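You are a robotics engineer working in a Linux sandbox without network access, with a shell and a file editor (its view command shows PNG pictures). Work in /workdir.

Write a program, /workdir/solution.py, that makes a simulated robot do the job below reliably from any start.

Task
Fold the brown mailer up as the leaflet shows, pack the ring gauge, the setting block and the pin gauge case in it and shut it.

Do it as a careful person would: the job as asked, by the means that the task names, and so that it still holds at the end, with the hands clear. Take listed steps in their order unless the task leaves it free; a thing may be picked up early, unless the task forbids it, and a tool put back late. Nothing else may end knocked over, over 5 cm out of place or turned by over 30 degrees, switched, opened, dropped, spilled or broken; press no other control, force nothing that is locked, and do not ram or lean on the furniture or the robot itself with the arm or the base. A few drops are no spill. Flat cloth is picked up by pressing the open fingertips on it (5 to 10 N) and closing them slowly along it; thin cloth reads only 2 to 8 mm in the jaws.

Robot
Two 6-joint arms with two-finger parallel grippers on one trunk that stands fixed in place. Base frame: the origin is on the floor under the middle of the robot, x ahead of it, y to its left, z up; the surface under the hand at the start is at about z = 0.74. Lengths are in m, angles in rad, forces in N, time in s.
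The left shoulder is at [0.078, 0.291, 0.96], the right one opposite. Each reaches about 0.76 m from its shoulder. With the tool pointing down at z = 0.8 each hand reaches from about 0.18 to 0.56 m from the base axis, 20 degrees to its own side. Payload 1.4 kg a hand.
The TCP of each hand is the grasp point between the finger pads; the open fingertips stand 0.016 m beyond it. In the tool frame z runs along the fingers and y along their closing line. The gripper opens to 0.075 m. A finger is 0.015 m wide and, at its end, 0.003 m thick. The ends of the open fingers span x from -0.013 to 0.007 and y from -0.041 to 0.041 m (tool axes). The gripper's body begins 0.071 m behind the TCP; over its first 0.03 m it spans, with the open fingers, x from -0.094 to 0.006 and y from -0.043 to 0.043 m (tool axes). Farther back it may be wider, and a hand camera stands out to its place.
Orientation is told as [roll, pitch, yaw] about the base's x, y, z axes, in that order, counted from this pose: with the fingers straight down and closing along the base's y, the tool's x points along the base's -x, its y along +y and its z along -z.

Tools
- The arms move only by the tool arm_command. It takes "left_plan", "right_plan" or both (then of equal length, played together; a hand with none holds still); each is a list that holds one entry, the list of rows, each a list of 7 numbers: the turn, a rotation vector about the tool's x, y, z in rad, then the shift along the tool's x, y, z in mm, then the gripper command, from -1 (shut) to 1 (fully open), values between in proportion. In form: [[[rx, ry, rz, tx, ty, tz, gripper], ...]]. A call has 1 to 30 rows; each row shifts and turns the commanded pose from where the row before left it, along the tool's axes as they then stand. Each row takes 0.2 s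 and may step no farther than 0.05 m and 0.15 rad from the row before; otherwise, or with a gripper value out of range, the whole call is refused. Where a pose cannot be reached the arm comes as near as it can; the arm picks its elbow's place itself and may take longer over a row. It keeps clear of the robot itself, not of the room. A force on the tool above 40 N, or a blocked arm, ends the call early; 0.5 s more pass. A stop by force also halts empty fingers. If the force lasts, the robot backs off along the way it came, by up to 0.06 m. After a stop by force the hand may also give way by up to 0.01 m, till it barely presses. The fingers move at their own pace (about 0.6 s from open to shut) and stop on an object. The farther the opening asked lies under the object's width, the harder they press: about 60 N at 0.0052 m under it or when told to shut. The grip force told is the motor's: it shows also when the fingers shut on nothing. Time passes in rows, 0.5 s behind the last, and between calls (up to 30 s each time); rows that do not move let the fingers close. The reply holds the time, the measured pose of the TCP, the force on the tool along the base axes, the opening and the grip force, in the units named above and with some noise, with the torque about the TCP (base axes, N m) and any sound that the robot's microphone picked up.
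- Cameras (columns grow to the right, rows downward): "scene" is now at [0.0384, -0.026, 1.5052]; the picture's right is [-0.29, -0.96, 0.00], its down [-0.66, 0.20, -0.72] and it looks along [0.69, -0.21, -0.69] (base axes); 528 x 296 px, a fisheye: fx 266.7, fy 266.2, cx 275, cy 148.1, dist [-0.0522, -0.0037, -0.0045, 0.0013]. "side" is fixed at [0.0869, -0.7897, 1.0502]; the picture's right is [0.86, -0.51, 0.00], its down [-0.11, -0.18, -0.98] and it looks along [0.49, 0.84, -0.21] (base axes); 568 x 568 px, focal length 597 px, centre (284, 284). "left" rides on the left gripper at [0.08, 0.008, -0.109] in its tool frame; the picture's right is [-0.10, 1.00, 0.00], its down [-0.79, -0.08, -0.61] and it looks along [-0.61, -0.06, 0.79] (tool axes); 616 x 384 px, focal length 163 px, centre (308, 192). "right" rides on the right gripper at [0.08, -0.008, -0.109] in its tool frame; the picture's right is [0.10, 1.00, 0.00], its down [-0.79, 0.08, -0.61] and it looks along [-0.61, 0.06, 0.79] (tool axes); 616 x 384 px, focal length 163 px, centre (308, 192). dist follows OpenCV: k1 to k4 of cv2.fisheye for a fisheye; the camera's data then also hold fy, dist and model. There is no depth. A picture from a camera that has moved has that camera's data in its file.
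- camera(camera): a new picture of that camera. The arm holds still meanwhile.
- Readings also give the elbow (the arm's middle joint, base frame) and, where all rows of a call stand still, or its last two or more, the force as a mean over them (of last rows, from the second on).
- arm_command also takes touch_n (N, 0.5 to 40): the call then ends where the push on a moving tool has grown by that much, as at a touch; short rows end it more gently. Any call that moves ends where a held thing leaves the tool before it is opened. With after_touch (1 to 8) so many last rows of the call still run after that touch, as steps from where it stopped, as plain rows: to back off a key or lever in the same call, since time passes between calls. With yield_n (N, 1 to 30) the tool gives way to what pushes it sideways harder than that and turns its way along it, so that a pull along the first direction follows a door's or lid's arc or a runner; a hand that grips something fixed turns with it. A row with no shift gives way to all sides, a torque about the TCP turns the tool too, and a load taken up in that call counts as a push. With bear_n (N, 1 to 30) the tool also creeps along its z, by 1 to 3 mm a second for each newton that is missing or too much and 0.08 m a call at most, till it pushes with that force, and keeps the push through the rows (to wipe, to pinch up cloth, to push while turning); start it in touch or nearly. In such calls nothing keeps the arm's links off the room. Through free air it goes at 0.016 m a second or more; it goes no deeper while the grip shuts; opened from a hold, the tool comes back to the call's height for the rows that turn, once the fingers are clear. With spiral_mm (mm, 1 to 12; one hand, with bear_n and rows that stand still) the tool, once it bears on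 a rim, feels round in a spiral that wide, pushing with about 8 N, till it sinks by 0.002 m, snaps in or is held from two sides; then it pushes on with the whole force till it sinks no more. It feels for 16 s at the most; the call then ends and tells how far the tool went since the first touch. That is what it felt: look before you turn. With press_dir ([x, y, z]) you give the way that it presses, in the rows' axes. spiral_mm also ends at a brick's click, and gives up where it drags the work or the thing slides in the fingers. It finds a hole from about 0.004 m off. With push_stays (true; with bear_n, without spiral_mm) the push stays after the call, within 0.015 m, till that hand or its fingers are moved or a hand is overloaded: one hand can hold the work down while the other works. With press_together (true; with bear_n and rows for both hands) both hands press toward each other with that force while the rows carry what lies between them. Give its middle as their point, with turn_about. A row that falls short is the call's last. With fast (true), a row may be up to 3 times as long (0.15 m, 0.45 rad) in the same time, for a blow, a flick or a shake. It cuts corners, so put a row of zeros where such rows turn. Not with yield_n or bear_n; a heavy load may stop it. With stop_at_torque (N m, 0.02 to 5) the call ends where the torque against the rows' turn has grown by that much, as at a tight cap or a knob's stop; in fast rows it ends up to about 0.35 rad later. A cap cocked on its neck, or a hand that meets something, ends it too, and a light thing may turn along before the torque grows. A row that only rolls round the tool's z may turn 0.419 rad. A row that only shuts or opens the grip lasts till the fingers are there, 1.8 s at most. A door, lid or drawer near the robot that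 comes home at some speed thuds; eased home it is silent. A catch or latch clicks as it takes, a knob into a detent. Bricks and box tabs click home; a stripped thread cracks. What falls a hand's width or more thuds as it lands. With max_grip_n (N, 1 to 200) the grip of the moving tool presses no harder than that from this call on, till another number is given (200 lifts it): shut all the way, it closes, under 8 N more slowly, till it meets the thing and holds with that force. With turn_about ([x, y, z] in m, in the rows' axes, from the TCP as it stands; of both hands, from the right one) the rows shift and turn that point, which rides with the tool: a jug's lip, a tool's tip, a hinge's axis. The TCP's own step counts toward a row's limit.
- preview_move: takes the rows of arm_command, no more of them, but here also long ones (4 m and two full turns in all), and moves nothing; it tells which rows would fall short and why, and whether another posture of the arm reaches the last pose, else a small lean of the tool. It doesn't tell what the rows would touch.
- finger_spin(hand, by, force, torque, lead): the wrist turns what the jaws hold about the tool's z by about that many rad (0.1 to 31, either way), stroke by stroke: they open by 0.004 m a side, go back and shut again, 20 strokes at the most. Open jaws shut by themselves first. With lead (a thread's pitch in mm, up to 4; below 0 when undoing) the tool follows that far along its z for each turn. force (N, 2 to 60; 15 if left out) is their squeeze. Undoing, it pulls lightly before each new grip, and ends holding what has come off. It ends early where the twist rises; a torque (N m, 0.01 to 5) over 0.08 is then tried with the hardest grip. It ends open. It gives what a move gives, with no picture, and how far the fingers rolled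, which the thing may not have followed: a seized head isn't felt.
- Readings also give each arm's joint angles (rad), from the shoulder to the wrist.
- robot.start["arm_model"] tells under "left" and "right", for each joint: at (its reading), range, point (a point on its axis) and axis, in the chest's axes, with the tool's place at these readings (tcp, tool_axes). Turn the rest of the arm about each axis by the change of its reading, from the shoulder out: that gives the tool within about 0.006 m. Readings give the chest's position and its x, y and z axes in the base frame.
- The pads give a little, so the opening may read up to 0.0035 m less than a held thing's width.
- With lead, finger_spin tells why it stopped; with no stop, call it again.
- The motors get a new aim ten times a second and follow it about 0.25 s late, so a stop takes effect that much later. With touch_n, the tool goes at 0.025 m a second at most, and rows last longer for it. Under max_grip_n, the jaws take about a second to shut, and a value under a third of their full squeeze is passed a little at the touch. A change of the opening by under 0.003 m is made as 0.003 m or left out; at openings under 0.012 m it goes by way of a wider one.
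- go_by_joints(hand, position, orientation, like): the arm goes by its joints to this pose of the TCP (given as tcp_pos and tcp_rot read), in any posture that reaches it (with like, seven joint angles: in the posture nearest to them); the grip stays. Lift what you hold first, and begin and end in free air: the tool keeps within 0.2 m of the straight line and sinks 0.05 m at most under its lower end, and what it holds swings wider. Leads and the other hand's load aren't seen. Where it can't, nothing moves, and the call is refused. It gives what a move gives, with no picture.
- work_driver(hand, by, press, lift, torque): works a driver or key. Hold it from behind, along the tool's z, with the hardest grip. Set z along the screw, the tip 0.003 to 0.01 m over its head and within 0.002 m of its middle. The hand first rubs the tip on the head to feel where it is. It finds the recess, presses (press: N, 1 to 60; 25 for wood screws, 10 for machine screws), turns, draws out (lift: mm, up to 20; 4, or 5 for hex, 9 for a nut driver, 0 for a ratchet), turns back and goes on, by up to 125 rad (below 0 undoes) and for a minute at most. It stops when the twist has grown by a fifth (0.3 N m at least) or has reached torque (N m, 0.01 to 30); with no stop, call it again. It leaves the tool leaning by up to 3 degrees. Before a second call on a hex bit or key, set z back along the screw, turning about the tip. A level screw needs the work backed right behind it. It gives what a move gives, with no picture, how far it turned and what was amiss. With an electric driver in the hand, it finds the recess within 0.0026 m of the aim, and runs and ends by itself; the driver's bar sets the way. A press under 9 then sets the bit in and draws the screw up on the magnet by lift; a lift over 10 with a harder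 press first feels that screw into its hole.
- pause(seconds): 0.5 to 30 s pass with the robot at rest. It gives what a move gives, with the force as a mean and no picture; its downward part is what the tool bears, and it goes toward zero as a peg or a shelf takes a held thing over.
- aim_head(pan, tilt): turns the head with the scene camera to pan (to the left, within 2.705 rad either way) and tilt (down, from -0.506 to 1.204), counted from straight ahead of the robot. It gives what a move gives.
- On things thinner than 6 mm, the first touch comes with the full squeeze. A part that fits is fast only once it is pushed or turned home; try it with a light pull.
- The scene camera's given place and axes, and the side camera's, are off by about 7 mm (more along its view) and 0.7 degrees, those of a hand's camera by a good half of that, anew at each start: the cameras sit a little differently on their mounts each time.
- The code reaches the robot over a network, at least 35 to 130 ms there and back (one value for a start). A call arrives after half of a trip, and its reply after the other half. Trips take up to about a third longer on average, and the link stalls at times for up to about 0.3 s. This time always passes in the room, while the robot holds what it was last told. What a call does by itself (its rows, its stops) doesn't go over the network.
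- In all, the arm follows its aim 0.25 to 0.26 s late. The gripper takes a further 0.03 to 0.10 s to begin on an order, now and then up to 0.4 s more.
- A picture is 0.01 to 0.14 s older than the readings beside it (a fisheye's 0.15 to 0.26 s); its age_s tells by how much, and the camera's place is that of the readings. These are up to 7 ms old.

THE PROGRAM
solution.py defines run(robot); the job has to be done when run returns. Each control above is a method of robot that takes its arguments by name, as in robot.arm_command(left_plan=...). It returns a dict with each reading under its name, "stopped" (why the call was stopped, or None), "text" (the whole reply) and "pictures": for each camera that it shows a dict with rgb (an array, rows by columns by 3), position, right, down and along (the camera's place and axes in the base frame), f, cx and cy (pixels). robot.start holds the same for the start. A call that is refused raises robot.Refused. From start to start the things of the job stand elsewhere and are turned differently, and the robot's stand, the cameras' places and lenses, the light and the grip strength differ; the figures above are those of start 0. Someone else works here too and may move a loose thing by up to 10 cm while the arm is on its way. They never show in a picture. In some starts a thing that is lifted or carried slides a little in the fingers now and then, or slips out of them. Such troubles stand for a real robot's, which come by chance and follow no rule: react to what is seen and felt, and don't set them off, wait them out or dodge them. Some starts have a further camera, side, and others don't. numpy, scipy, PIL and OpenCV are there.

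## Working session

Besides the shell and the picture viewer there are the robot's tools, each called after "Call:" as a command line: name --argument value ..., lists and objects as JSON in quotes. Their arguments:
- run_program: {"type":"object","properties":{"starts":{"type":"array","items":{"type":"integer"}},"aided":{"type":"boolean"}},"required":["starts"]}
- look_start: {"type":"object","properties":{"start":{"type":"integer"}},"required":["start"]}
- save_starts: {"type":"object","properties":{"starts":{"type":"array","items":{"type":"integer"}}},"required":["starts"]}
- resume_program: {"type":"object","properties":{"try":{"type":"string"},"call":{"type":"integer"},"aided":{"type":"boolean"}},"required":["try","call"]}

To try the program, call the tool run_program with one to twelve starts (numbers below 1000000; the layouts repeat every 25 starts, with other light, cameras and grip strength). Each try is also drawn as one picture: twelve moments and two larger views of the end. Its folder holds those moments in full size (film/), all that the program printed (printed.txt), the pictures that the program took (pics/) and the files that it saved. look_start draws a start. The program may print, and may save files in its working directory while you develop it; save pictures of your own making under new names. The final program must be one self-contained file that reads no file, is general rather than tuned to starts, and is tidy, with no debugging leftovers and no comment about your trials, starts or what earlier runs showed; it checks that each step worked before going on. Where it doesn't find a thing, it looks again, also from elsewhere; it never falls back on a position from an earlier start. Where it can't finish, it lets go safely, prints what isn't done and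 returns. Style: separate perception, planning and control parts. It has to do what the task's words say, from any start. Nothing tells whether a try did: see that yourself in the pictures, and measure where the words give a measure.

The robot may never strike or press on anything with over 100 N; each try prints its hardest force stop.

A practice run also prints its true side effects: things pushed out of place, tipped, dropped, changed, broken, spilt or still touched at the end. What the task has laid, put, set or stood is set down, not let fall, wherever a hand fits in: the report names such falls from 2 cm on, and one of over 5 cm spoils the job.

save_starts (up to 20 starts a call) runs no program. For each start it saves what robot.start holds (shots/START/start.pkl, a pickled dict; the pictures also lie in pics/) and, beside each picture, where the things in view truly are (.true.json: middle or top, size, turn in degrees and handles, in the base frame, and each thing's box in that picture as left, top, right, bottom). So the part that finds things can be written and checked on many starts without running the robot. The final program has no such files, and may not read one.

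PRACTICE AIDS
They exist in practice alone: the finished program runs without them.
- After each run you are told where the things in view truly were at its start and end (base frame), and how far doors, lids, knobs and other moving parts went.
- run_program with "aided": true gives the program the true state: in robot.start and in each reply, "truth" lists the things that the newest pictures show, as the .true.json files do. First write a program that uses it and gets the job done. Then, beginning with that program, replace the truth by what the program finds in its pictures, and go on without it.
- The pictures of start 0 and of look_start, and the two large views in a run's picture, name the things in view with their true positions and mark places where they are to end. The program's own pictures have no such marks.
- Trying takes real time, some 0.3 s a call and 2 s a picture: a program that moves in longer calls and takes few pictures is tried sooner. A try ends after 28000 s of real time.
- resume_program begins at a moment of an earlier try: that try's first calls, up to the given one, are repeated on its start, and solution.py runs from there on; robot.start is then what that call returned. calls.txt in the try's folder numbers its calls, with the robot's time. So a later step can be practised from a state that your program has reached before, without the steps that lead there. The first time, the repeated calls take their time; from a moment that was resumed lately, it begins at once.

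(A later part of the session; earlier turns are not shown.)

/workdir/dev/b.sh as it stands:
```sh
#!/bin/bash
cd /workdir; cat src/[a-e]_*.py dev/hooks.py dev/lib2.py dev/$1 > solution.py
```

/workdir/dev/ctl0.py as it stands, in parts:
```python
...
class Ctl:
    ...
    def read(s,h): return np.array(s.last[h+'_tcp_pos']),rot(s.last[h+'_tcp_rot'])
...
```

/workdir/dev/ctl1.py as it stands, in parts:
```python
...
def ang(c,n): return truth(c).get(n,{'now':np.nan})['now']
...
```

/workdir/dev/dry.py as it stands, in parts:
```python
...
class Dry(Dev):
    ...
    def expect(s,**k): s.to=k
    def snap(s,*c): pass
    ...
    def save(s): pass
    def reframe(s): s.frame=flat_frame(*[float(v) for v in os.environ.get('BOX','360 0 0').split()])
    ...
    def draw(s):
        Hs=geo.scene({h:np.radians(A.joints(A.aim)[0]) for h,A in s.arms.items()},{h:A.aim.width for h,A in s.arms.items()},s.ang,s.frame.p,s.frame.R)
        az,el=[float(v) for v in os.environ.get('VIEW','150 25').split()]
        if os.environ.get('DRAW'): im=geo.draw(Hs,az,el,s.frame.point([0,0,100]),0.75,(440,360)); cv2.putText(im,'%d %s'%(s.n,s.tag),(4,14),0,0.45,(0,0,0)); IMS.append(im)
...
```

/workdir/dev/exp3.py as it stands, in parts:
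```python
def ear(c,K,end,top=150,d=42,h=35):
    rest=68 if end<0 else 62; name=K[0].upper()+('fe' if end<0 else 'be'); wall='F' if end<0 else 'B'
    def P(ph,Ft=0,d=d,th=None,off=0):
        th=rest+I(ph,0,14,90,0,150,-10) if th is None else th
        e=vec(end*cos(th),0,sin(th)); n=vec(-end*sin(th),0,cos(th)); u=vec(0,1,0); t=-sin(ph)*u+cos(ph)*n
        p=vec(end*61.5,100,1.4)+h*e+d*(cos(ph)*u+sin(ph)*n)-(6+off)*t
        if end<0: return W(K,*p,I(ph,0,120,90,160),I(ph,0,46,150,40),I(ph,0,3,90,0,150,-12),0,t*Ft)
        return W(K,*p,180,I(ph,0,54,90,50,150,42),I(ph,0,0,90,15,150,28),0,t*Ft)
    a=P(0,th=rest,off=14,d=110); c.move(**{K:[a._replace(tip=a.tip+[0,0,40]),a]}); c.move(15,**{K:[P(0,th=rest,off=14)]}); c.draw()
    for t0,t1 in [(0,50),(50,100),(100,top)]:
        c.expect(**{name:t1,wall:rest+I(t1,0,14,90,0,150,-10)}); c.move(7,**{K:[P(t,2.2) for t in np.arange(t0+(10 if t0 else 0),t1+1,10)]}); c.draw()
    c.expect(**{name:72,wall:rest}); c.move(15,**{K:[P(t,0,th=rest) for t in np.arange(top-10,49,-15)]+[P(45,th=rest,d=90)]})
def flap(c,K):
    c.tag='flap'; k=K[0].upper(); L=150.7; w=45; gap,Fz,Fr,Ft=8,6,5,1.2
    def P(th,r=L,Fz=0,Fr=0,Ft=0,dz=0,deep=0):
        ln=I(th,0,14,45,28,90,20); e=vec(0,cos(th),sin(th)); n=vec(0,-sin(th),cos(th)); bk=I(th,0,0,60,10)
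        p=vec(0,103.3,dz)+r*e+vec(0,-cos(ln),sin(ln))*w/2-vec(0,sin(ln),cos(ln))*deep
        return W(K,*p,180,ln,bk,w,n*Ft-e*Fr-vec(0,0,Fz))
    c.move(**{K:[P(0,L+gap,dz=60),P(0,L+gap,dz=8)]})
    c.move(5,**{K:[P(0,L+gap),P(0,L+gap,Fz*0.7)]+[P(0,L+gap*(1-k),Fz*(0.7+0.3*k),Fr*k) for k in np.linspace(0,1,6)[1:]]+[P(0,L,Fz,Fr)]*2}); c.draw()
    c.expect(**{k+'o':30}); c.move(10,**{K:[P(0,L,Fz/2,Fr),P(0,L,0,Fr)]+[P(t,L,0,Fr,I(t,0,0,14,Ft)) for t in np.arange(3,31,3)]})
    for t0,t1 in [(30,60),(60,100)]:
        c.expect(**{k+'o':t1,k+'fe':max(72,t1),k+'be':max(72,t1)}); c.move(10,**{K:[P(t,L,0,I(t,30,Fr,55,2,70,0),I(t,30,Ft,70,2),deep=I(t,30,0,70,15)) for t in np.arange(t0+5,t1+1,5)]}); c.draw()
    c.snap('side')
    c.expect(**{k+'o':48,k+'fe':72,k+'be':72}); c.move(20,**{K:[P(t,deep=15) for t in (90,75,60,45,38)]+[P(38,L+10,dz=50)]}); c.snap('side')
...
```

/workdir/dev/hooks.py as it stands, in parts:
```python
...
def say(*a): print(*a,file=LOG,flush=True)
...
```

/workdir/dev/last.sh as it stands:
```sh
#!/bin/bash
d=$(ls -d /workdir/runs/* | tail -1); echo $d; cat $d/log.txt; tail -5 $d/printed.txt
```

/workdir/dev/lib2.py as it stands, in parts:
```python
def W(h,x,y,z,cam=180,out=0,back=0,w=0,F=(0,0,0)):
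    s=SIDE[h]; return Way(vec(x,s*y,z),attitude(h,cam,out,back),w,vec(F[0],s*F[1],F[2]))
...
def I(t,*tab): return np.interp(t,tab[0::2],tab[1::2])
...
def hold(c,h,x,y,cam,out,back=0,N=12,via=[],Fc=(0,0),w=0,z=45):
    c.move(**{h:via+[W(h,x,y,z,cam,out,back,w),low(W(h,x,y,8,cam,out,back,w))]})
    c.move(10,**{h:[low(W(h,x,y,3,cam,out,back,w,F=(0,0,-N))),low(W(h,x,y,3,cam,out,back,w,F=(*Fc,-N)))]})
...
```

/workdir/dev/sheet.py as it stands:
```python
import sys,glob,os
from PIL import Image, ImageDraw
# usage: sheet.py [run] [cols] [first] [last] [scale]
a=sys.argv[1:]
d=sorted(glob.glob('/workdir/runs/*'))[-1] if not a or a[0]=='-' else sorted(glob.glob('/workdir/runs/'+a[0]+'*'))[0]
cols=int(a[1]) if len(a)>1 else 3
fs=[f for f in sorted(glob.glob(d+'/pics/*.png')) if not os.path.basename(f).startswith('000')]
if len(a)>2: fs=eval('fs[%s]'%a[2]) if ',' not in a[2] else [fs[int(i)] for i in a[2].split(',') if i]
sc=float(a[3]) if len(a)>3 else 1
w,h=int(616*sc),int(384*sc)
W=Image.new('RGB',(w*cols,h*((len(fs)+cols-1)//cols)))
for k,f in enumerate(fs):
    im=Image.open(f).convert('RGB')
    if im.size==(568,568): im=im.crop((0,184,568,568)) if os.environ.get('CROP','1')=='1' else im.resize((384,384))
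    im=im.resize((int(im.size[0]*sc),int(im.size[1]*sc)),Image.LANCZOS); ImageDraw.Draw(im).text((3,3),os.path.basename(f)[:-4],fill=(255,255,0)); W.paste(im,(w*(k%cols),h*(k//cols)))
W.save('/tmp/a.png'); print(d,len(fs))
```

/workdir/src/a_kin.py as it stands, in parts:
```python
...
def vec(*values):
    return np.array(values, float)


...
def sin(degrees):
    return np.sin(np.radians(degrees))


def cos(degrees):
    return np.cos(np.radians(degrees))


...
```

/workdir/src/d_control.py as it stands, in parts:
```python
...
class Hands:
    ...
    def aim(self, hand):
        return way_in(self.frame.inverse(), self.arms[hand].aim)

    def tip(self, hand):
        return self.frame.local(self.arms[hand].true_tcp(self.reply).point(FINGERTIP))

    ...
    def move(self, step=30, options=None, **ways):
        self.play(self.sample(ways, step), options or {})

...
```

```bash
cd /workdir/dev; python3 - <<'E'
s=open('exp3.py').read()
s=s.replace("top=150,d=42,h=35","top=135,d=42,h=28").replace("I(ph,0,14,90,0,150,-10)","I(ph,0,14,90,14,150,12)").replace("I(t1,0,14,90,0,150,-10)","I(t1,0,14,90,14,150,12)")
s=s.replace("a=P(0,th=rest,off=14,d=110)","a=P(0,th=rest,off=24,d=100)").replace("[P(0,th=rest,off=14)]","[P(0,th=rest,off=24)]")
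s=s.replace("[(0,50),(50,100),(100,top)]","[(0,45),(45,90),(90,112.5),(112.5,top)]").replace("np.arange(t0+(10 if t0 else 0),t1+1,10)","np.arange(t0+(7.5 if t0 else 0),t1+1,7.5)")
s=s.replace("[P(t,0,th=rest) for t in np.arange(top-10,49,-15)]","[P(t,0,th=rest+8) for t in np.arange(top-10,49,-15)]")
s=s.replace("gap,Fz,Fr,Ft=8,6,5,1.2","gap,Fz,Fr,Ft=8,5,8,1.2").replace("+[P(0,L,Fz,Fr)]*2}","+[P(0,L,Fz,Fr)]+[P(0,L,Fz*0.6,Fr)]*3}")
s=s.replace("[P(t,L,0,Fr,I(t,0,0,14,Ft)) for t in np.arange(3,31,3)]","[P(t,L,0,I(t,5,Fr,30,5),I(t,0,0,14,Ft)) for t in np.arange(3,31,3)]").replace("I(t,30,Fr,55,2,70,0)","I(t,30,5,55,2,70,0)")
open('exp3.py','w').write(s)
E
./b.sh exp3.py; BOX="369 0 0" python3 dry.py
```

```text
5 ear [4]: Rfe r -1@3(-24 -8 -20)
6 ear [11]: Rfe r -1@1(-29 0 -15)
7 ear [6]: Rfe r 2@0(-20 7 -12)
14 ear [6]: Rw r 3@5(-94 43 -71)
15 ear [3]: Rw r -1@1(-92 23 -55)
16 ear [3]: Rw r -0@0(-92 8 -55)
17 ear [10]: Rw r 1@0(-92 3 -55)
```

Call:
resume_program --try "036_start2" --call 77 --aided true

```text
start 2: the program ran to its end; ended at 240 s after 24 calls; force stops 0; side effects: mailer is still touched; picture: runs/038_start2/film.png
truly, at the start (base frame, m): brown mailer middle [0.389, 0.031, 0.741], turned -88.0 degrees; ring gauge middle [0.727, 0.368, 0.748], turned -105.0 degrees; brown mailer inside top [0.393, 0.031, 0.743], turned -88.0 degrees; setting block middle [0.535, 0.274, 0.748], turned 149.0 degrees; pin gauge case middle [0.511, -0.377, 0.748], turned -105.0 degrees; brown mailer right front ear middle [0.297, -0.1, 0.741], turned to -0.0 degrees (shut 90.0, open 0.0); brown mailer front wall middle [0.292, 0.027, 0.741], turned to 0.0 degrees (shut 90.0, open 0.0); brown mailer right outer wall middle [0.394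, -0.109, 0.741], turned to -0.0 degrees (shut 90.0, open 0.0); brown mailer right wall top middle [0.396, -0.149, 0.741], turned to 0.0 degrees (shut 90.0, open 0.0); brown mailer right inner wall middle [0.397, -0.188, 0.741], turned to 0.0 degrees (shut 90.0, open 0.0); brown mailer right back ear middle [0.491, -0.093, 0.741], turned to 0.0 degrees (shut 90.0, open 0.0); brown mailer left front ear middle [0.288, 0.155, 0.741], turned to -0.0 degrees (shut 90.0, open 0.0); brown mailer back wall middle [0.488, 0.034, 0.741], turned to -0.0 degrees (shut 90.0, open 0.0); brown mailer left inner wall middle [0.382, 0.25, 0.741], turned to 0.0 degrees (shut 90.0, open 0.0); brown mailer left outer wall middle [0.385, 0.171, 0.741], turned to 0.0 degrees (shut 90.0, open 0.0); brown mailer left wall top middle [0.383, 0.211, 0.741], turned to 0.0 degrees (shut 90.0, open 0.0)
truly, at the end (base frame, m): brown mailer middle [0.372, 0.003, 0.741], turned -92.0 degrees; ring gauge middle [0.727, 0.368, 0.748], turned -105.0 degrees; brown mailer inside top [0.376, 0.003, 0.743], turned -92.0 degrees; setting block middle [0.535, 0.274, 0.748], turned 149.0 degrees; pin gauge case middle [0.511, -0.377, 0.748], turned -105.0 degrees; brown mailer front wall middle [0.298, 0.006, 0.776], turned to 70.1 degrees (shut 90.0, open 0.0); brown mailer left outer wall middle [0.376, 0.143, 0.742], turned to 0.1 degrees (shut 90.0, open 0.0); brown mailer back wall middle [0.454, 0.001, 0.771], turned to 54.5 degrees (shut 90.0, open 0.0); brown mailer left front ear middle [0.302, 0.133, 0.774], turned to -1.1 degrees (shut 90.0, open 0.0); brown mailer left back ear middle [0.458, 0.128, 0.77], turned to -1.2 degrees (shut 90.0, open 0.0); brown mailer left wall top middle [0.378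, 0.183, 0.742], turned to 0.3 degrees (shut 90.0, open 0.0); brown mailer right front ear middle [0.318, -0.106, 0.783], turned to 65.4 degrees (shut 90.0, open 0.0); brown mailer right back ear middle [0.43, -0.113, 0.784], turned to 59.6 degrees (shut 90.0, open 0.0); brown mailer right inner wall middle [0.364, -0.216, 0.743], turned to 0.5 degrees (shut 90.0, open 0.0); brown mailer right outer wall middle [0.367, -0.137, 0.742], turned to 0.5 degrees (shut 90.0, open 0.0); brown mailer right wall top middle [0.365, -0.176, 0.742], turned to 0.3 degrees (shut 90.0, open 0.0)
truly, parts that move: brown mailer right front ear turns from 90 (shut) to 0 (open) degrees: -0 at the start, -1.1 to 131.1 on the way, 65.4 at the end; brown mailer front wall turns from 90 (shut) to 0 (open) degrees: 0 at the start, 0 to 93.4 on the way, 70.1 at the end; brown mailer right outer wall turns from 90 (shut) to 0 (open) degrees: -0 at the start, -0 to 0.5 on the way, 0.5 at the end; brown mailer right wall top turns from 90 (shut) to 0 (open) degrees: 0 at the start, -0.6 to 0.4 on the way, 0.3 at the end; brown mailer right inner wall turns from 90 (shut) to 0 (open) degrees: 0 at the start, 0 to 0.6 on the way, 0.5 at the end; brown mailer right back ear turns from 90 (shut) to 0 (open) degrees: 0 at the start, -1.3 to 119.7 on the way, 59.6 at the end; brown mailer left front ear turns from 90 (shut) to 0 (open) degrees: -0 at the start, -1.2 to -0 on the way, -1.1 at the end; brown mailer back wall turns from 90 (shut) to 0 (open) degrees: -0 at the start, -0 to 64.1 on the way, 54.5 at the end
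```

```bash
cd /workdir/dev; ./last.sh; CROP=0 python3 sheet.py - 4 : 1
```

```text
/workdir/runs/038_start2
        box (369 1 -2) z0 t0 F=68 B=62 Lid=1 Lfe=-1 Lbe=-1 Rfe=-1
restored /workdir/runs/036_start2/states.pkl 77
#78 196s ear | r (-100 -200 16) err(-4 1 -1) F(-1 -1 2) w0.0
        box (369 1 -2) z0 t0 F=68 B=62 Lfe=-1 Rfe=-1 Lbe=-1 Lid=1
#79 198s ear | r (-100 -142 16) err(-12 -3 -4) F(0 -1 1) w0.0
        box (370 1 -2) z0 t0 F=68 B=62 Lfe=-1 Rfe=-1 Lbe=-1 Lid=1
#80 200s ear | r (-40 -134 33) err(-8 1 4) F(-7 -3 5) w0.0
        box (370 1 -2) z0 t0 F=93 B=62 Lfe=-1 Rfe=39 Rbe=-1 Lbe=-1
#81 202s ear | r (-24 -106 35) err(-27 -18 8) F(-8 -15 15) w0.0
        box (371 2 -2) z0 t0 F=93 B=62 Lfe=-1 Rfe=41 Rbe=-1 Lbe=-1
#82 204s ear | r (-25 -89 35) err(-12 -2 -1) F(-2 -2 1) w0.0
        box (371 4 -2) z0 t0 F=82 B=61 Lfe=-1 Rfe=106 Rbe=-1 Lbe=-1
#83 205s ear | r (-33 -75 35) err(-4 2 0) F(-1 0 1) w0.0
        box (372 4 -2) z0 t0 F=70 B=61 Lfe=-1 Rfe=131 Rbe=-1 Lbe=-1
#84 208s ear | r (-17 -168 50) err(4 1 4) F(-3 1 0) w0.0
        box (372 4 -2) z0 t0 F=70 B=61 Lfe=-1 Rfe=65 Rbe=-1 Lbe=-1
#85 pic side
#86 210s ear | r (101 -200 12) err(6 -1 0) F(2 0 1) w0.0
        box (372 4 -2) z0 t0 F=70 B=61 Lfe=-1 Rbe=-1 Lbe=-1 Rw=-6
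#87 212s ear | r (101 -142 12) err(-3 2 -2) F(0 -1 0) w0.0
#88 214s ear | r (44 -134 35) err(-7 4 0) F(2 -1 -1) w0.0
        box (372 4 -2) z0 t0 F=70 B=64 Lfe=-1 Rfe=65 Rbe=54 Lbe=-1 Rw=-6
#89 216s ear | r (28 -106 39) err(-4 4 1) F(4 -1 -3) w0.0
        box (372 4 -2) z0 t0 F=70 B=60 Lfe=-1 Rfe=65 Rbe=85 Lbe=-1 Rw=-6
#90 217s ear | r (29 -89 39) err(1 2 3) F(1 -1 -2) w0.0
        box (372 4 -2) z0 t0 F=70 B=60 Lfe=-1 Rfe=65 Rbe=102 Lbe=-1 Rw=-6
#91 219s ear | r (36 -75 37) err(5 1 5) F(0 -2 0) w0.0
        box (372 4 -2) z0 t0 F=70 B=54 Lfe=-1 Rfe=65 Rbe=120 Lbe=-1 Rw=-6
#92 221s ear | r (22 -168 54) err(-3 -1 0) F(2 -1 -2) w0.0
        box (372 3 -2) z0 t0 F=70 B=54 Lfe=-1 Rfe=65 Rbe=60 Lbe=-1
#93 pic side
#94 224s flap | r (0 -240 13) err(-4 0 -2) F(1 0 1) w44.9
#95 227s flap | r (0 -232 5) err(-4 -4 -2) F(0 -8 8) w45.6
#96 230s flap | r (0 -213 84) err(-6 15 2) F(2 -1 -2) w44.9
#97 233s flap | r (0 -154 130) err(2 9 5) F(0 0 -1) w44.9
        box (372 3 -2) z0 t0 F=70 B=54 Lfe=-1 Rfe=65 Rbe=60 Lbe=-1 Rw=-6
#98 237s flap | r (0 -51 142) err(2 10 2) F(-3 -2 0) w44.9
        box (372 3 -2) z0 t0 F=70 B=54 Lfe=-1 Rfe=65 Rbe=60 Lbe=-1 Lid=1 Rw=-6
#99 pic side
#100 240s flap | r (0 -210 159) err(2 -1 2) F(2 1 0) w44.9
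        box (372 3 -2) z0 t0 F=70 B=54 Lfe=-1 Rfe=65 Rbe=60 Lbe=-1
#101 pic side
/workdir/runs/038_start2 4
```

```bash
cd /workdir/dev; cp exp3.py exp_ear.py; cat > exp4.py <<'E'
def experiment(c):
    c.reframe(); c.guard=25; c.tag='flap'; K='right'; L=150.7
    def trial(lean,Fr,Fz,w=45,gap=8,bk=0,pic=False,Ft=1.2):
        say('--- lean',lean,'Fr',Fr,'Fz',Fz,'w',w,'bk',bk)
        def P(th,r=L,Fz=0,Fr=0,Ft=0,dz=0):
            ln=lean+0.3*th; e=vec(0,cos(th),sin(th)); n=vec(0,-sin(th),cos(th))
            p=vec(0,103.3,dz+7*sin(bk))+r*e+vec(0,-cos(ln),sin(ln))*w/2
            return W(K,*p,180,ln,bk,w,n*Ft-e*Fr-vec(0,0,Fz))
        c.quiet=True; c.move(**{K:[P(0,L+gap,dz=40),P(0,L+gap,dz=8)]}); c.quiet=False
        c.move(5,**{K:[P(0,L+gap),P(0,L+gap,Fz*0.7)]+[P(0,L+gap*(1-k),Fz*(0.7+0.3*k),Fr*k) for k in np.linspace(0,1,9)[1:]]+[P(0,L,Fz,Fr)]*2})
        if pic: c.snap('right')
        c.move(8,**{K:[P(0,L,Fz/2,Fr)]}); c.move(8,**{K:[P(0,L,0,Fr)]})
        if pic: c.snap('right')
        for t in (1,2,3,5):
            c.move(8,**{K:[P(t,L,0,Fr,I(t,0,0,14,Ft))]})
            if (c.tip(K)-c.aim(K).tip)[1]>22: break
        a=c.aim(K); c.quiet=True; c.move(**{K:[a._replace(tip=a.tip+[0,0,10],force=vec(0,0,0)),a._replace(tip=a.tip+[0,-20,30],force=vec(0,0,0))]}); c.quiet=False
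    trial(14,8,5,pic=True); trial(7,8,6,70); trial(14,8,3,70)
E
./b.sh exp4.py
```

```text
(no output)
```

Call:
resume_program --try "038_start2" --call 93 --aided true

```text
start 2: the program ran to its end; ended at 255 s after 29 calls; force stops 0; side effects: mailer is still touched; picture: runs/039_start2/film.png
truly, at the start (base frame, m): brown mailer middle [0.389, 0.031, 0.741], turned -88.0 degrees; ring gauge middle [0.727, 0.368, 0.748], turned -105.0 degrees; brown mailer inside top [0.393, 0.031, 0.743], turned -88.0 degrees; setting block middle [0.535, 0.274, 0.748], turned 149.0 degrees; pin gauge case middle [0.511, -0.377, 0.748], turned -105.0 degrees; brown mailer right front ear middle [0.297, -0.1, 0.741], turned to -0.0 degrees (shut 90.0, open 0.0); brown mailer front wall middle [0.292, 0.027, 0.741], turned to 0.0 degrees (shut 90.0, open 0.0); brown mailer right outer wall middle [0.394, -0.109, 0.741], turned to -0.0 degrees (shut 90.0, open 0.0); brown mailer right wall top middle [0.396, -0.149, 0.741], turned to 0.0 degrees (shut 90.0, open 0.0); brown mailer right inner wall middle [0.397, -0.188, 0.741], turned to 0.0 degrees (shut 90.0, open 0.0); brown mailer right back ear middle [0.491, -0.093, 0.741], turned to 0.0 degrees (shut 90.0, open 0.0); brown mailer left front ear middle [0.288, 0.155, 0.741], turned to -0.0 degrees (shut 90.0, open 0.0); brown mailer back wall middle [0.488, 0.034, 0.741], turned to -0.0 degrees (shut 90.0, open 0.0); brown mailer left inner wall middle [0.382, 0.25, 0.741], turned to 0.0 degrees (shut 90.0, open 0.0); brown mailer left outer wall middle [0.385, 0.171, 0.741], turned to 0.0 degrees (shut 90.0, open 0.0); brown mailer left wall top middle [0.383, 0.211, 0.741], turned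 to 0.0 degrees (shut 90.0, open 0.0)
truly, at the end (base frame, m): brown mailer middle [0.372, 0.004, 0.741], turned -92.0 degrees; ring gauge middle [0.727, 0.368, 0.748], turned -105.0 degrees; brown mailer inside top [0.376, 0.003, 0.743], turned -92.0 degrees; setting block middle [0.535, 0.274, 0.748], turned 149.0 degrees; pin gauge case middle [0.511, -0.377, 0.748], turned -105.0 degrees; brown mailer right inner wall middle [0.364, -0.215, 0.742], turned to 0.7 degrees (shut 90.0, open 0.0); brown mailer front wall middle [0.298, 0.006, 0.776], turned to 70.2 degrees (shut 90.0, open 0.0); brown mailer right wall top middle [0.366, -0.176, 0.742], turned to 0.7 degrees (shut 90.0, open 0.0); brown mailer left outer wall middle [0.376, 0.143, 0.742], turned to 0.1 degrees (shut 90.0, open 0.0); brown mailer back wall middle [0.454, 0.001, 0.771], turned to 54.5 degrees (shut 90.0, open 0.0); brown mailer left front ear middle [0.302, 0.134, 0.774], turned to -1.1 degrees (shut 90.0, open 0.0); brown mailer right outer wall middle [0.367, -0.136, 0.741], turned to 0.0 degrees (shut 90.0, open 0.0); brown mailer left back ear middle [0.458, 0.128, 0.77], turned to -1.2 degrees (shut 90.0, open 0.0); brown mailer left wall top middle [0.378, 0.183, 0.742], turned to 0.3 degrees (shut 90.0, open 0.0); brown mailer right front ear middle [0.318, -0.106, 0.783], turned to 65.4 degrees (shut 90.0, open 0.0); brown mailer right back ear middle [0.43, -0.112, 0.784], turned to 59.6 degrees (shut 90.0, open 0.0)
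truly, parts that move: brown mailer right front ear turns from 90 (shut) to 0 (open) degrees: -0 at the start, -1.1 to 131.1 on the way, 65.4 at the end; brown mailer front wall turns from 90 (shut) to 0 (open) degrees: 0 at the start, 0 to 93.4 on the way, 70.2 at the end; brown mailer right outer wall turns from 90 (shut) to 0 (open) degrees: -0 at the start, -0 to 2.6 on the way, 0 at the end; brown mailer right wall top turns from 90 (shut) to 0 (open) degrees: 0 at the start, -0.6 to 4.3 on the way, 0.7 at the end; brown mailer right inner wall turns from 90 (shut) to 0 (open) degrees: 0 at the start, 0 to 4.1 on the way, 0.7 at the end; brown mailer right back ear turns from 90 (shut) to 0 (open) degrees: 0 at the start, -1.3 to 119.7 on the way, 59.6 at the end; brown mailer left front ear turns from 90 (shut) to 0 (open) degrees: -0 at the start, -1.2 to -0 on the way, -1.1 at the end; brown mailer back wall turns from 90 (shut) to 0 (open) degrees: -0 at the start, -0 to 64.1 on the way, 54.5 at the end
```

```bash
cd /workdir/dev; ./last.sh | sed 's/F=70 B=54 Lfe=-1 //'; python3 - <<'E'
import glob; from PIL import Image
d=sorted(glob.glob('/workdir/runs/*'))[-1]; fs=[f for f in sorted(glob.glob(d+'/pics/*right.png')) if '/000' not in f]
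W=Image.new('RGB',(1600,500))
for k,f in enumerate(fs[-2:]): W.paste(Image.open(f).crop((208,115,408,240)).resize((800,500),Image.LANCZOS),(800*k,0))
W.save('/tmp/a.png')
E
```

```text
/workdir/runs/039_start2
        box (372 3 -2) z0 t0 Lbe=-1 Rfe=65 Rbe=60
restored /workdir/runs/038_start2/states.pkl 92
--- lean 14 Fr 8 Fz 5 w 45 bk 0
#94 227s flap | r (0 -232 5) err(-4 -5 -2) F(0 -9 9) w45.6
        box (372 3 -2) z0 t0 Rfe=65 Rbe=60 Lbe=-1
#95 pic right
#96 228s flap | r (0 -232 5) err(-4 5 -1) F(-1 -6 5) w45.6
#97 229s flap | r (0 -232 5) err(-4 5 -1) F(-2 -5 3) w45.4
#98 pic right
#99 230s flap | r (0 -232 8) err(-4 5 -3) F(-1 -5 -1) w45.6
#100 230s flap | r (0 -232 11) err(-4 5 -3) F(2 -5 -3) w45.6
        box (372 4 -2) z0 t0 Rfe=65 Rbe=60 Ro=1 Lbe=-1
#101 231s flap | r (0 -232 14) err(-4 5 0) F(0 -5 -3) w45.4
        box (372 4 -2) z0 t0 Rfe=65 Rbe=60 Ro=2 Rt=1 Ri=1 Lbe=-1
#102 232s flap | r (0 -232 19) err(-4 5 1) F(0 -5 -2) w45.4
        box (372 4 -2) z0 t0 Rfe=65 Rbe=60 Ro=2 Rt=3 Ri=3 Lbe=-1
--- lean 7 Fr 8 Fz 6 w 70 bk 0
#105 238s flap | r (0 -219 4) err(-3 -4 -3) F(-2 -8 8) w70.6
        box (372 3 -2) z0 t0 Rfe=65 Rbe=60 Ri=1 Lbe=-1
#106 239s flap | r (0 -219 4) err(-4 5 -2) F(-2 -6 3) w70.4
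#107 240s flap | r (0 -219 4) err(-3 5 -1) F(-2 -5 2) w70.4
#108 240s flap | r (0 -219 7) err(-3 5 -3) F(-1 -6 -2) w70.6
#109 241s flap | r (0 -219 10) err(-3 5 -2) F(3 -6 -2) w70.6
        box (372 3 -2) z0 t0 Rfe=65 Rbe=60 Ro=2 Rt=1 Ri=1 Lbe=-1
#110 242s flap | r (0 -219 13) err(-3 5 1) F(1 -5 -1) w70.6
        box (372 4 -2) z0 t0 Rfe=65 Rbe=60 Ro=2 Rt=2 Ri=2 Lbe=-1
#111 243s flap | r (0 -219 18) err(-3 6 1) F(-1 -6 -1) w70.4
        box (372 4 -2) z0 t0 Rfe=65 Rbe=60 Ro=2 Rt=4 Ri=4 Lbe=-1
--- lean 14 Fr 8 Fz 3 w 70 bk 0
#114 249s flap | r (0 -220 8) err(-4 5 -1) F(-2 -8 5) w70.6
        box (372 4 -2) z0 t0 Rfe=65 Rbe=60 Lbe=-1
#115 249s flap | r (0 -220 8) err(-4 5 0) F(-2 -8 4) w70.6
#116 250s flap | r (0 -220 8) err(-4 5 0) F(-1 -7 4) w70.6
#117 251s flap | r (0 -220 11) err(-4 5 -3) F(1 -5 -3) w70.6
#118 252s flap | r (0 -220 14) err(-4 5 -2) F(-2 -6 -1) w70.6
        box (372 4 -2) z0 t0 Rfe=65 Rbe=60 Ro=1 Lbe=-1
#119 253s flap | r (0 -220 17) err(-3 5 -1) F(2 -7 -2) w70.6
        box (372 4 -2) z0 t0 Rfe=65 Rbe=60 Ro=2 Rt=1 Ri=1 Lbe=-1
#120 254s flap | r (0 -220 22) err(-3 5 1) F(-3 -5 -2) w70.4
        box (372 4 -2) z0 t0 Rfe=65 Rbe=60 Ro=3 Rt=3 Ri=3 Lbe=-1
```

View /tmp/a.png

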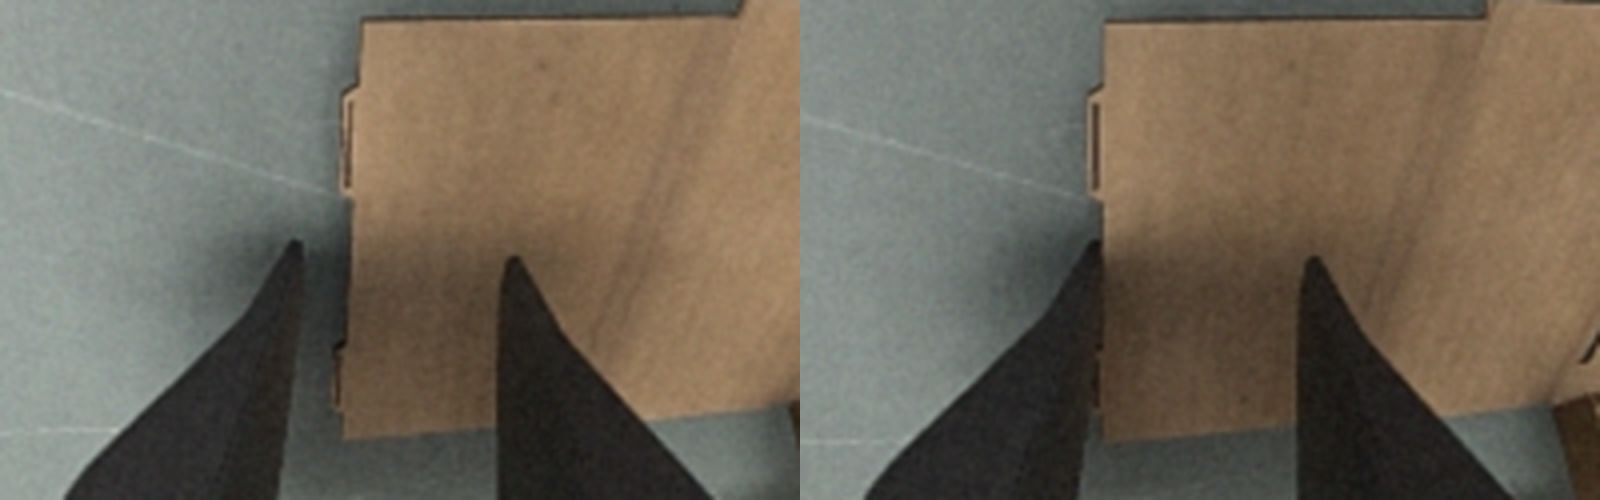

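```bash
cd /workdir/dev; cat > exp4.py <<'E'
def flap(c,K,top=100):
    c.tag='flap'; k=K[0].upper(); L=150.7; w=45; gap,Fz,Fr,Ft=8,3,7,1.2
    def P(th,r=L,Fz=0,Fr=0,Ft=0,dz=0,deep=0):
        ln=I(th,0,14,45,28,90,20); e=vec(0,cos(th),sin(th)); n=vec(0,-sin(th),cos(th)); bk=I(th,0,0,60,10)
        p=vec(0,103.3,dz)+r*e+vec(0,-cos(ln),sin(ln))*w/2-vec(0,sin(ln),cos(ln))*deep
        return W(K,*p,180,ln,bk,w,n*Ft-e*Fr-vec(0,0,Fz))
    c.move(**{K:[P(0,L+gap,dz=60),P(0,L+gap,dz=8)]})
    c.move(5,**{K:[P(0,L+gap),P(0,L+gap,Fz)]+[P(0,L+gap*(1-k),Fz,Fr*k) for k in np.linspace(0,1,6)[1:]]+[P(0,L,Fz,Fr)]*2+[P(0,L,Fz/2,Fr)]*3}); c.draw()
    c.expect(**{k+'o':30}); c.move(10,**{K:[P(0,L,0,Fr)]+[P(t,L,0,I(t,2,Fr,10,4),I(t,0,0,14,Ft)) for t in np.arange(2,31,2)]})
    for t0,t1 in [(30,60),(60,top)]:
        c.expect(**{k+'o':t1,k+'fe':max(66,t1),k+'be':max(60,t1)}); c.move(10,**{K:[P(t,L,0,I(t,30,4,55,2,70,0),I(t,30,Ft,70,2),deep=I(t,30,0,70,15)) for t in np.arange(t0+5,t1+1,5)]}); c.draw()
    c.snap('side')
    c.expect(**{k+'o':48,k+'fe':66,k+'be':60}); c.move(20,**{K:[P(t,deep=15) for t in (90,75,60,45,38)]+[P(38,L+10,dz=50)]})
def roll(c,K):
    c.tag='roll'; k=K[0].upper(); w=72
    def T(y,z,out,Fy=0,Fz=0,back=10,w=w):
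        return W(K,0,y+cos(out)*w/2,z-sin(out)*w/2,180,out,back,w,(0,Fy,Fz))
    def A(t): return T(103.3+128*cos(t)+7*sin(t),1.4+128*sin(t)-5*cos(t),15,-1.5*sin(t),1.5*cos(t))
    def B(p,r=54): return T(100-r*sin(p)+4*cos(p),76+r*cos(p)+2*sin(p),I(p,0,15,90,-10,150,-5),-3*cos(p),-3*sin(p),I(p,0,10,90,20))
    c.move(**{K:[T(235,150,15),T(228,82,15)]}); c.draw()
    c.expect(**{k+'o':90,k+'fe':90,k+'be':90}); c.move(12,**{K:[A(t) for t in np.arange(40,91,10)]}); c.draw(); c.snap('side')
    for p0,p1 in [(0,30),(30,60),(60,90),(90,120)]:
        c.expect(**{k+'t':p1/2,k+'i':p1/2}); c.move(8,**{K:[B(p) for p in np.arange(p0+10,p1+1,10)]}); c.draw(); c.snap('side')
def experiment(c):
    c.reframe(); c.guard=25; K,H='right','left'
    if os.environ.get('DRY'): c.ang.update(F=68,B=58,Lw=24,Rfe=66,Rbe=60); hold(c,H,-5,25,90,33,5,N=16,via=[W(H,-5,25,130,90,33,5)]); c.move(right=[W(K,22,168,54,180,50,0)])
    flap(c,K); roll(c,K)
E
./b.sh exp4.py; BOX="372 0 0" python3 dry.py
```

```text
11 roll [12]: Ri r 7@11(5 44 -12)
12 roll [6]: Ri r 5@1(5 44 -12)
14 roll [4]: hands 8@3(-94 -16 -71)(7 58 -51)
15 roll [6]: hands 3@4(-92 -20 -55)(7 59 -55)
```

```bash
cd /workdir/dev; sed -i 's/^    flap(c,K); roll(c,K)/    flap(c,K); unhold(c,H,(0,0,10)); c.reframe(); hold(c,H,-5,55,90,33,5,N=16,z=20); roll(c,K)/' exp4.py; ./b.sh exp4.py; BOX="372 0 0" python3 dry.py
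```

```text
14 roll [12]: Ri r 7@11(5 44 -12)
15 roll [6]: Ri r 5@1(5 44 -12)
```

Call:
resume_program --try "038_start2" --call 93 --aided true

```text
start 2: the program ran to its end; ended at 258 s after 21 calls; force stops 0; side effects: mailer is still touched; mailer right inner is still touched; picture: runs/040_start2/film.png
truly, at the start (base frame, m): brown mailer middle [0.389, 0.031, 0.741], turned -88.0 degrees; ring gauge middle [0.727, 0.368, 0.748], turned -105.0 degrees; brown mailer inside top [0.393, 0.031, 0.743], turned -88.0 degrees; setting block middle [0.535, 0.274, 0.748], turned 149.0 degrees; pin gauge case middle [0.511, -0.377, 0.748], turned -105.0 degrees; brown mailer right front ear middle [0.297, -0.1, 0.741], turned to -0.0 degrees (shut 90.0, open 0.0); brown mailer front wall middle [0.292, 0.027, 0.741], turned to 0.0 degrees (shut 90.0, open 0.0); brown mailer right outer wall middle [0.394, -0.109, 0.741], turned to -0.0 degrees (shut 90.0, open 0.0); brown mailer right wall top middle [0.396, -0.149, 0.741], turned to 0.0 degrees (shut 90.0, open 0.0); brown mailer right inner wall middle [0.397, -0.188, 0.741], turned to 0.0 degrees (shut 90.0, open 0.0); brown mailer right back ear middle [0.491, -0.093, 0.741], turned to 0.0 degrees (shut 90.0, open 0.0); brown mailer left front ear middle [0.288, 0.155, 0.741], turned to -0.0 degrees (shut 90.0, open 0.0); brown mailer back wall middle [0.488, 0.034, 0.741], turned to -0.0 degrees (shut 90.0, open 0.0); brown mailer left inner wall middle [0.382, 0.25, 0.741], turned to 0.0 degrees (shut 90.0, open 0.0); brown mailer left outer wall middle [0.385, 0.171, 0.741], turned to 0.0 degrees (shut 90.0, open 0.0); brown mailer left wall top middle [0.383, 0.211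, 0.741], turned to 0.0 degrees (shut 90.0, open 0.0)
truly, at the end (base frame, m): brown mailer middle [0.372, 0.003, 0.741], turned -92.0 degrees; ring gauge middle [0.727, 0.368, 0.748], turned -105.0 degrees; brown mailer inside top [0.376, 0.003, 0.743], turned -92.0 degrees; pin gauge case middle [0.511, -0.377, 0.748], turned -105.0 degrees; brown mailer right wall top middle [0.369, -0.08, 0.815], turned to 8.9 degrees (shut 90.0, open 0.0); brown mailer right inner wall middle [0.37, -0.042, 0.817], turned to 68.4 degrees (shut 90.0, open 0.0); brown mailer right outer wall middle [0.369, -0.09, 0.777], turned to 105.0 degrees (shut 90.0, open 0.0); brown mailer left outer wall middle [0.376, 0.143, 0.742], turned to 0.1 degrees (shut 90.0, open 0.0); brown mailer right front ear middle [0.31, -0.075, 0.782], turned to 134.4 degrees (shut 90.0, open 0.0); brown mailer right back ear middle [0.43, -0.087, 0.785], turned to 115.3 degrees (shut 90.0, open 0.0); brown mailer left front ear middle [0.299, 0.133, 0.773], turned to -1.1 degrees (shut 90.0, open 0.0); brown mailer front wall middle [0.294, 0.006, 0.774], turned to 63.7 degrees (shut 90.0, open 0.0); brown mailer left back ear middle [0.458, 0.128, 0.77], turned to -1.2 degrees (shut 90.0, open 0.0); brown mailer left wall top middle [0.378, 0.183, 0.742], turned to 0.3 degrees (shut 90.0, open 0.0); brown mailer back wall middle [0.454, 0.0, 0.771], turned to 54.6 degrees (shut 90.0, open 0.0); brown mailer left inner wall middle [0.379, 0.222, 0.742], turned to 0.2 degrees (shut 90.0, open 0.0)
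truly, parts that move: brown mailer right front ear turns from 90 (shut) to 0 (open) degrees: -0 at the start, -0 to 135.3 on the way, 134.4 at the end; brown mailer front wall turns from 90 (shut) to 0 (open) degrees: 0 at the start, 0 to 70.1 on the way, 63.7 at the end; brown mailer right outer wall turns from 90 (shut) to 0 (open) degrees: -0 at the start, -0 to 105.2 on the way, 105 at the end; brown mailer right wall top turns from 90 (shut) to 0 (open) degrees: 0 at the start, 0 to 28.6 on the way, 8.9 at the end; brown mailer right inner wall turns from 90 (shut) to 0 (open) degrees: 0 at the start, 0 to 68.4 on the way, 68.4 at the end; brown mailer right back ear turns from 90 (shut) to 0 (open) degrees: 0 at the start, 0 to 115.3 on the way, 115.3 at the end; brown mailer left front ear turns from 90 (shut) to 0 (open) degrees: -0 at the start, -1.1 to -0 on the way, -1.1 at the end; brown mailer back wall turns from 90 (shut) to 0 (open) degrees: -0 at the start, -0 to 54.6 on the way, 54.6 at the end
```

```bash
cd /workdir/dev; ./last.sh | sed 's/Lfe=-1 //; s/Lbe=-1//'; cat > side.py <<'E'
import glob,sys; from PIL import Image, ImageDraw
d=sorted(glob.glob('/workdir/runs/*'))[-1]; fs=[f for f in sorted(glob.glob(d+'/pics/*side.png')) if '/000' not in f]
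fs=eval('fs[%s]'%(sys.argv[1] if len(sys.argv)>1 else ':')); n=min(3,len(fs)); w,h=560,560
W=Image.new('RGB',(w*n,h*((len(fs)+n-1)//n)))
for k,f in enumerate(fs):
    im=Image.open(f).convert('RGB').crop((160,220,460,520)).resize((w,h),Image.LANCZOS); ImageDraw.Draw(im).text((3,3),f[-12:-4],fill=(255,255,0)); W.paste(im,(w*(k%n),h*(k//n)))
W.save('/tmp/a.png')
E
python3 side.py
```

```text
/workdir/runs/040_start2
        box (372 3 -2) z0 t0 F=70 B=54  Rfe=65 Rbe=60
restored /workdir/runs/038_start2/states.pkl 92
#93 224s flap | r (0 -240 13) err(-3 0 -2) F(0 0 1) w44.9
        box (372 3 -2) z0 t0 F=70 B=54 Rfe=65 Rbe=60 
#94 227s flap | r (0 -232 5) err(-4 5 -1) F(0 -6 4) w45.2
#95 231s flap | r (0 -213 84) err(-4 7 0) F(3 -3 0) w45.1
        box (372 3 -2) z0 t0 F=70 B=54 Rfe=65 Rbe=60 Ro=22 Rt=10 Ri=9 
#96 234s flap | r (0 -154 130) err(0 4 2) F(1 -1 -1) w45.1
        box (372 3 -2) z0 t0 F=69 B=54 Rfe=72 Rbe=63 Ro=52 Rt=10 Ri=9 
#97 237s flap | r (0 -51 142) err(1 3 -1) F(-3 -3 -1) w45.1
        box (372 3 -2) z0 t0 F=69 B=52 Rfe=100 Rbe=97 Ro=94 Rt=12 Ri=11 
#98 pic side
#99 241s flap | r (0 -210 159) err(2 -1 1) F(0 1 -2) w44.9
        box (372 3 -2) z0 t0 F=68 B=52 Rfe=66 Rbe=60 Ro=44 Rt=1 Ri=1 
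#100 243s flap | l (-8 23 17) err(-5 3 -2) F(0 1 -2) w0.0
        box (372 3 -2) z0 t0 F=68 B=52 Rfe=66 Rbe=60 Ro=43 Rt=1 Ri=1 
#101 244s flap | l (-5 55 12) err(-2 0 0) F(0 -2 3) w0.0
        box (372 3 -2) z0 t0 F=68 B=52 Rfe=66 Ro=43 Rt=1 Ri=1  Lw=24
#102 246s flap | l (-5 55 7) err(-9 4 -3) F(-1 0 20) w0.0
        box (372 3 -2) z0 t0 F=68 B=52 Rfe=66 Rbe=60 Ro=43 Rt=1 Ri=1 
#103 248s roll | r (0 -263 73) err(-2 1 -2) F(0 1 1) w71.9
#104 251s roll | r (0 -145 120) err(2 4 2) F(-1 -2 0) w71.9
        box (372 3 -2) z0 t0 F=68 B=51 Rfe=88 Rbe=87 Ro=86 Rt=5 Ri=4 
#105 pic side
#106 253s roll | r (0 -112 120) err(2 7 1) F(-3 -4 1) w71.7
        box (372 3 -2) z0 t0 F=68 B=51 Rfe=106 Rbe=100 Ro=96 Rt=13 Ri=12 
#107 pic side
#108 255s roll | r (0 -91 106) err(1 8 0) F(0 -2 3) w71.9
        box (372 3 -2) z0 t0 F=68 B=52 Rfe=109 Rbe=104 Ro=97 Rt=29 Ri=25 
#109 pic side
#110 256s roll | r (0 -81 84) err(1 5 9) F(-3 -4 8) w71.7
        box (372 3 -2) z0 t0 F=68 B=52 Rfe=111 Rbe=105 Ro=98 Rt=11 Ri=64 
#111 pic side
        box (372 3 -2) z0 t0 F=67 B=52 Rfe=111 Rbe=105 Ro=98 Rt=11 Ri=64 
#112 258s roll | r (0 -87 55) err(4 17 23) F(-2 1 17) w71.7
        box (372 3 -2) z0 t0 F=64 B=54 Rfe=135 Rbe=115 Ro=105 Rt=9 Ri=68 
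#113 pic side
        box (372 3 -2) z0 t0 F=64 B=55 Rfe=135 Rbe=115 Ro=105 Rt=9 Ri=68 
```

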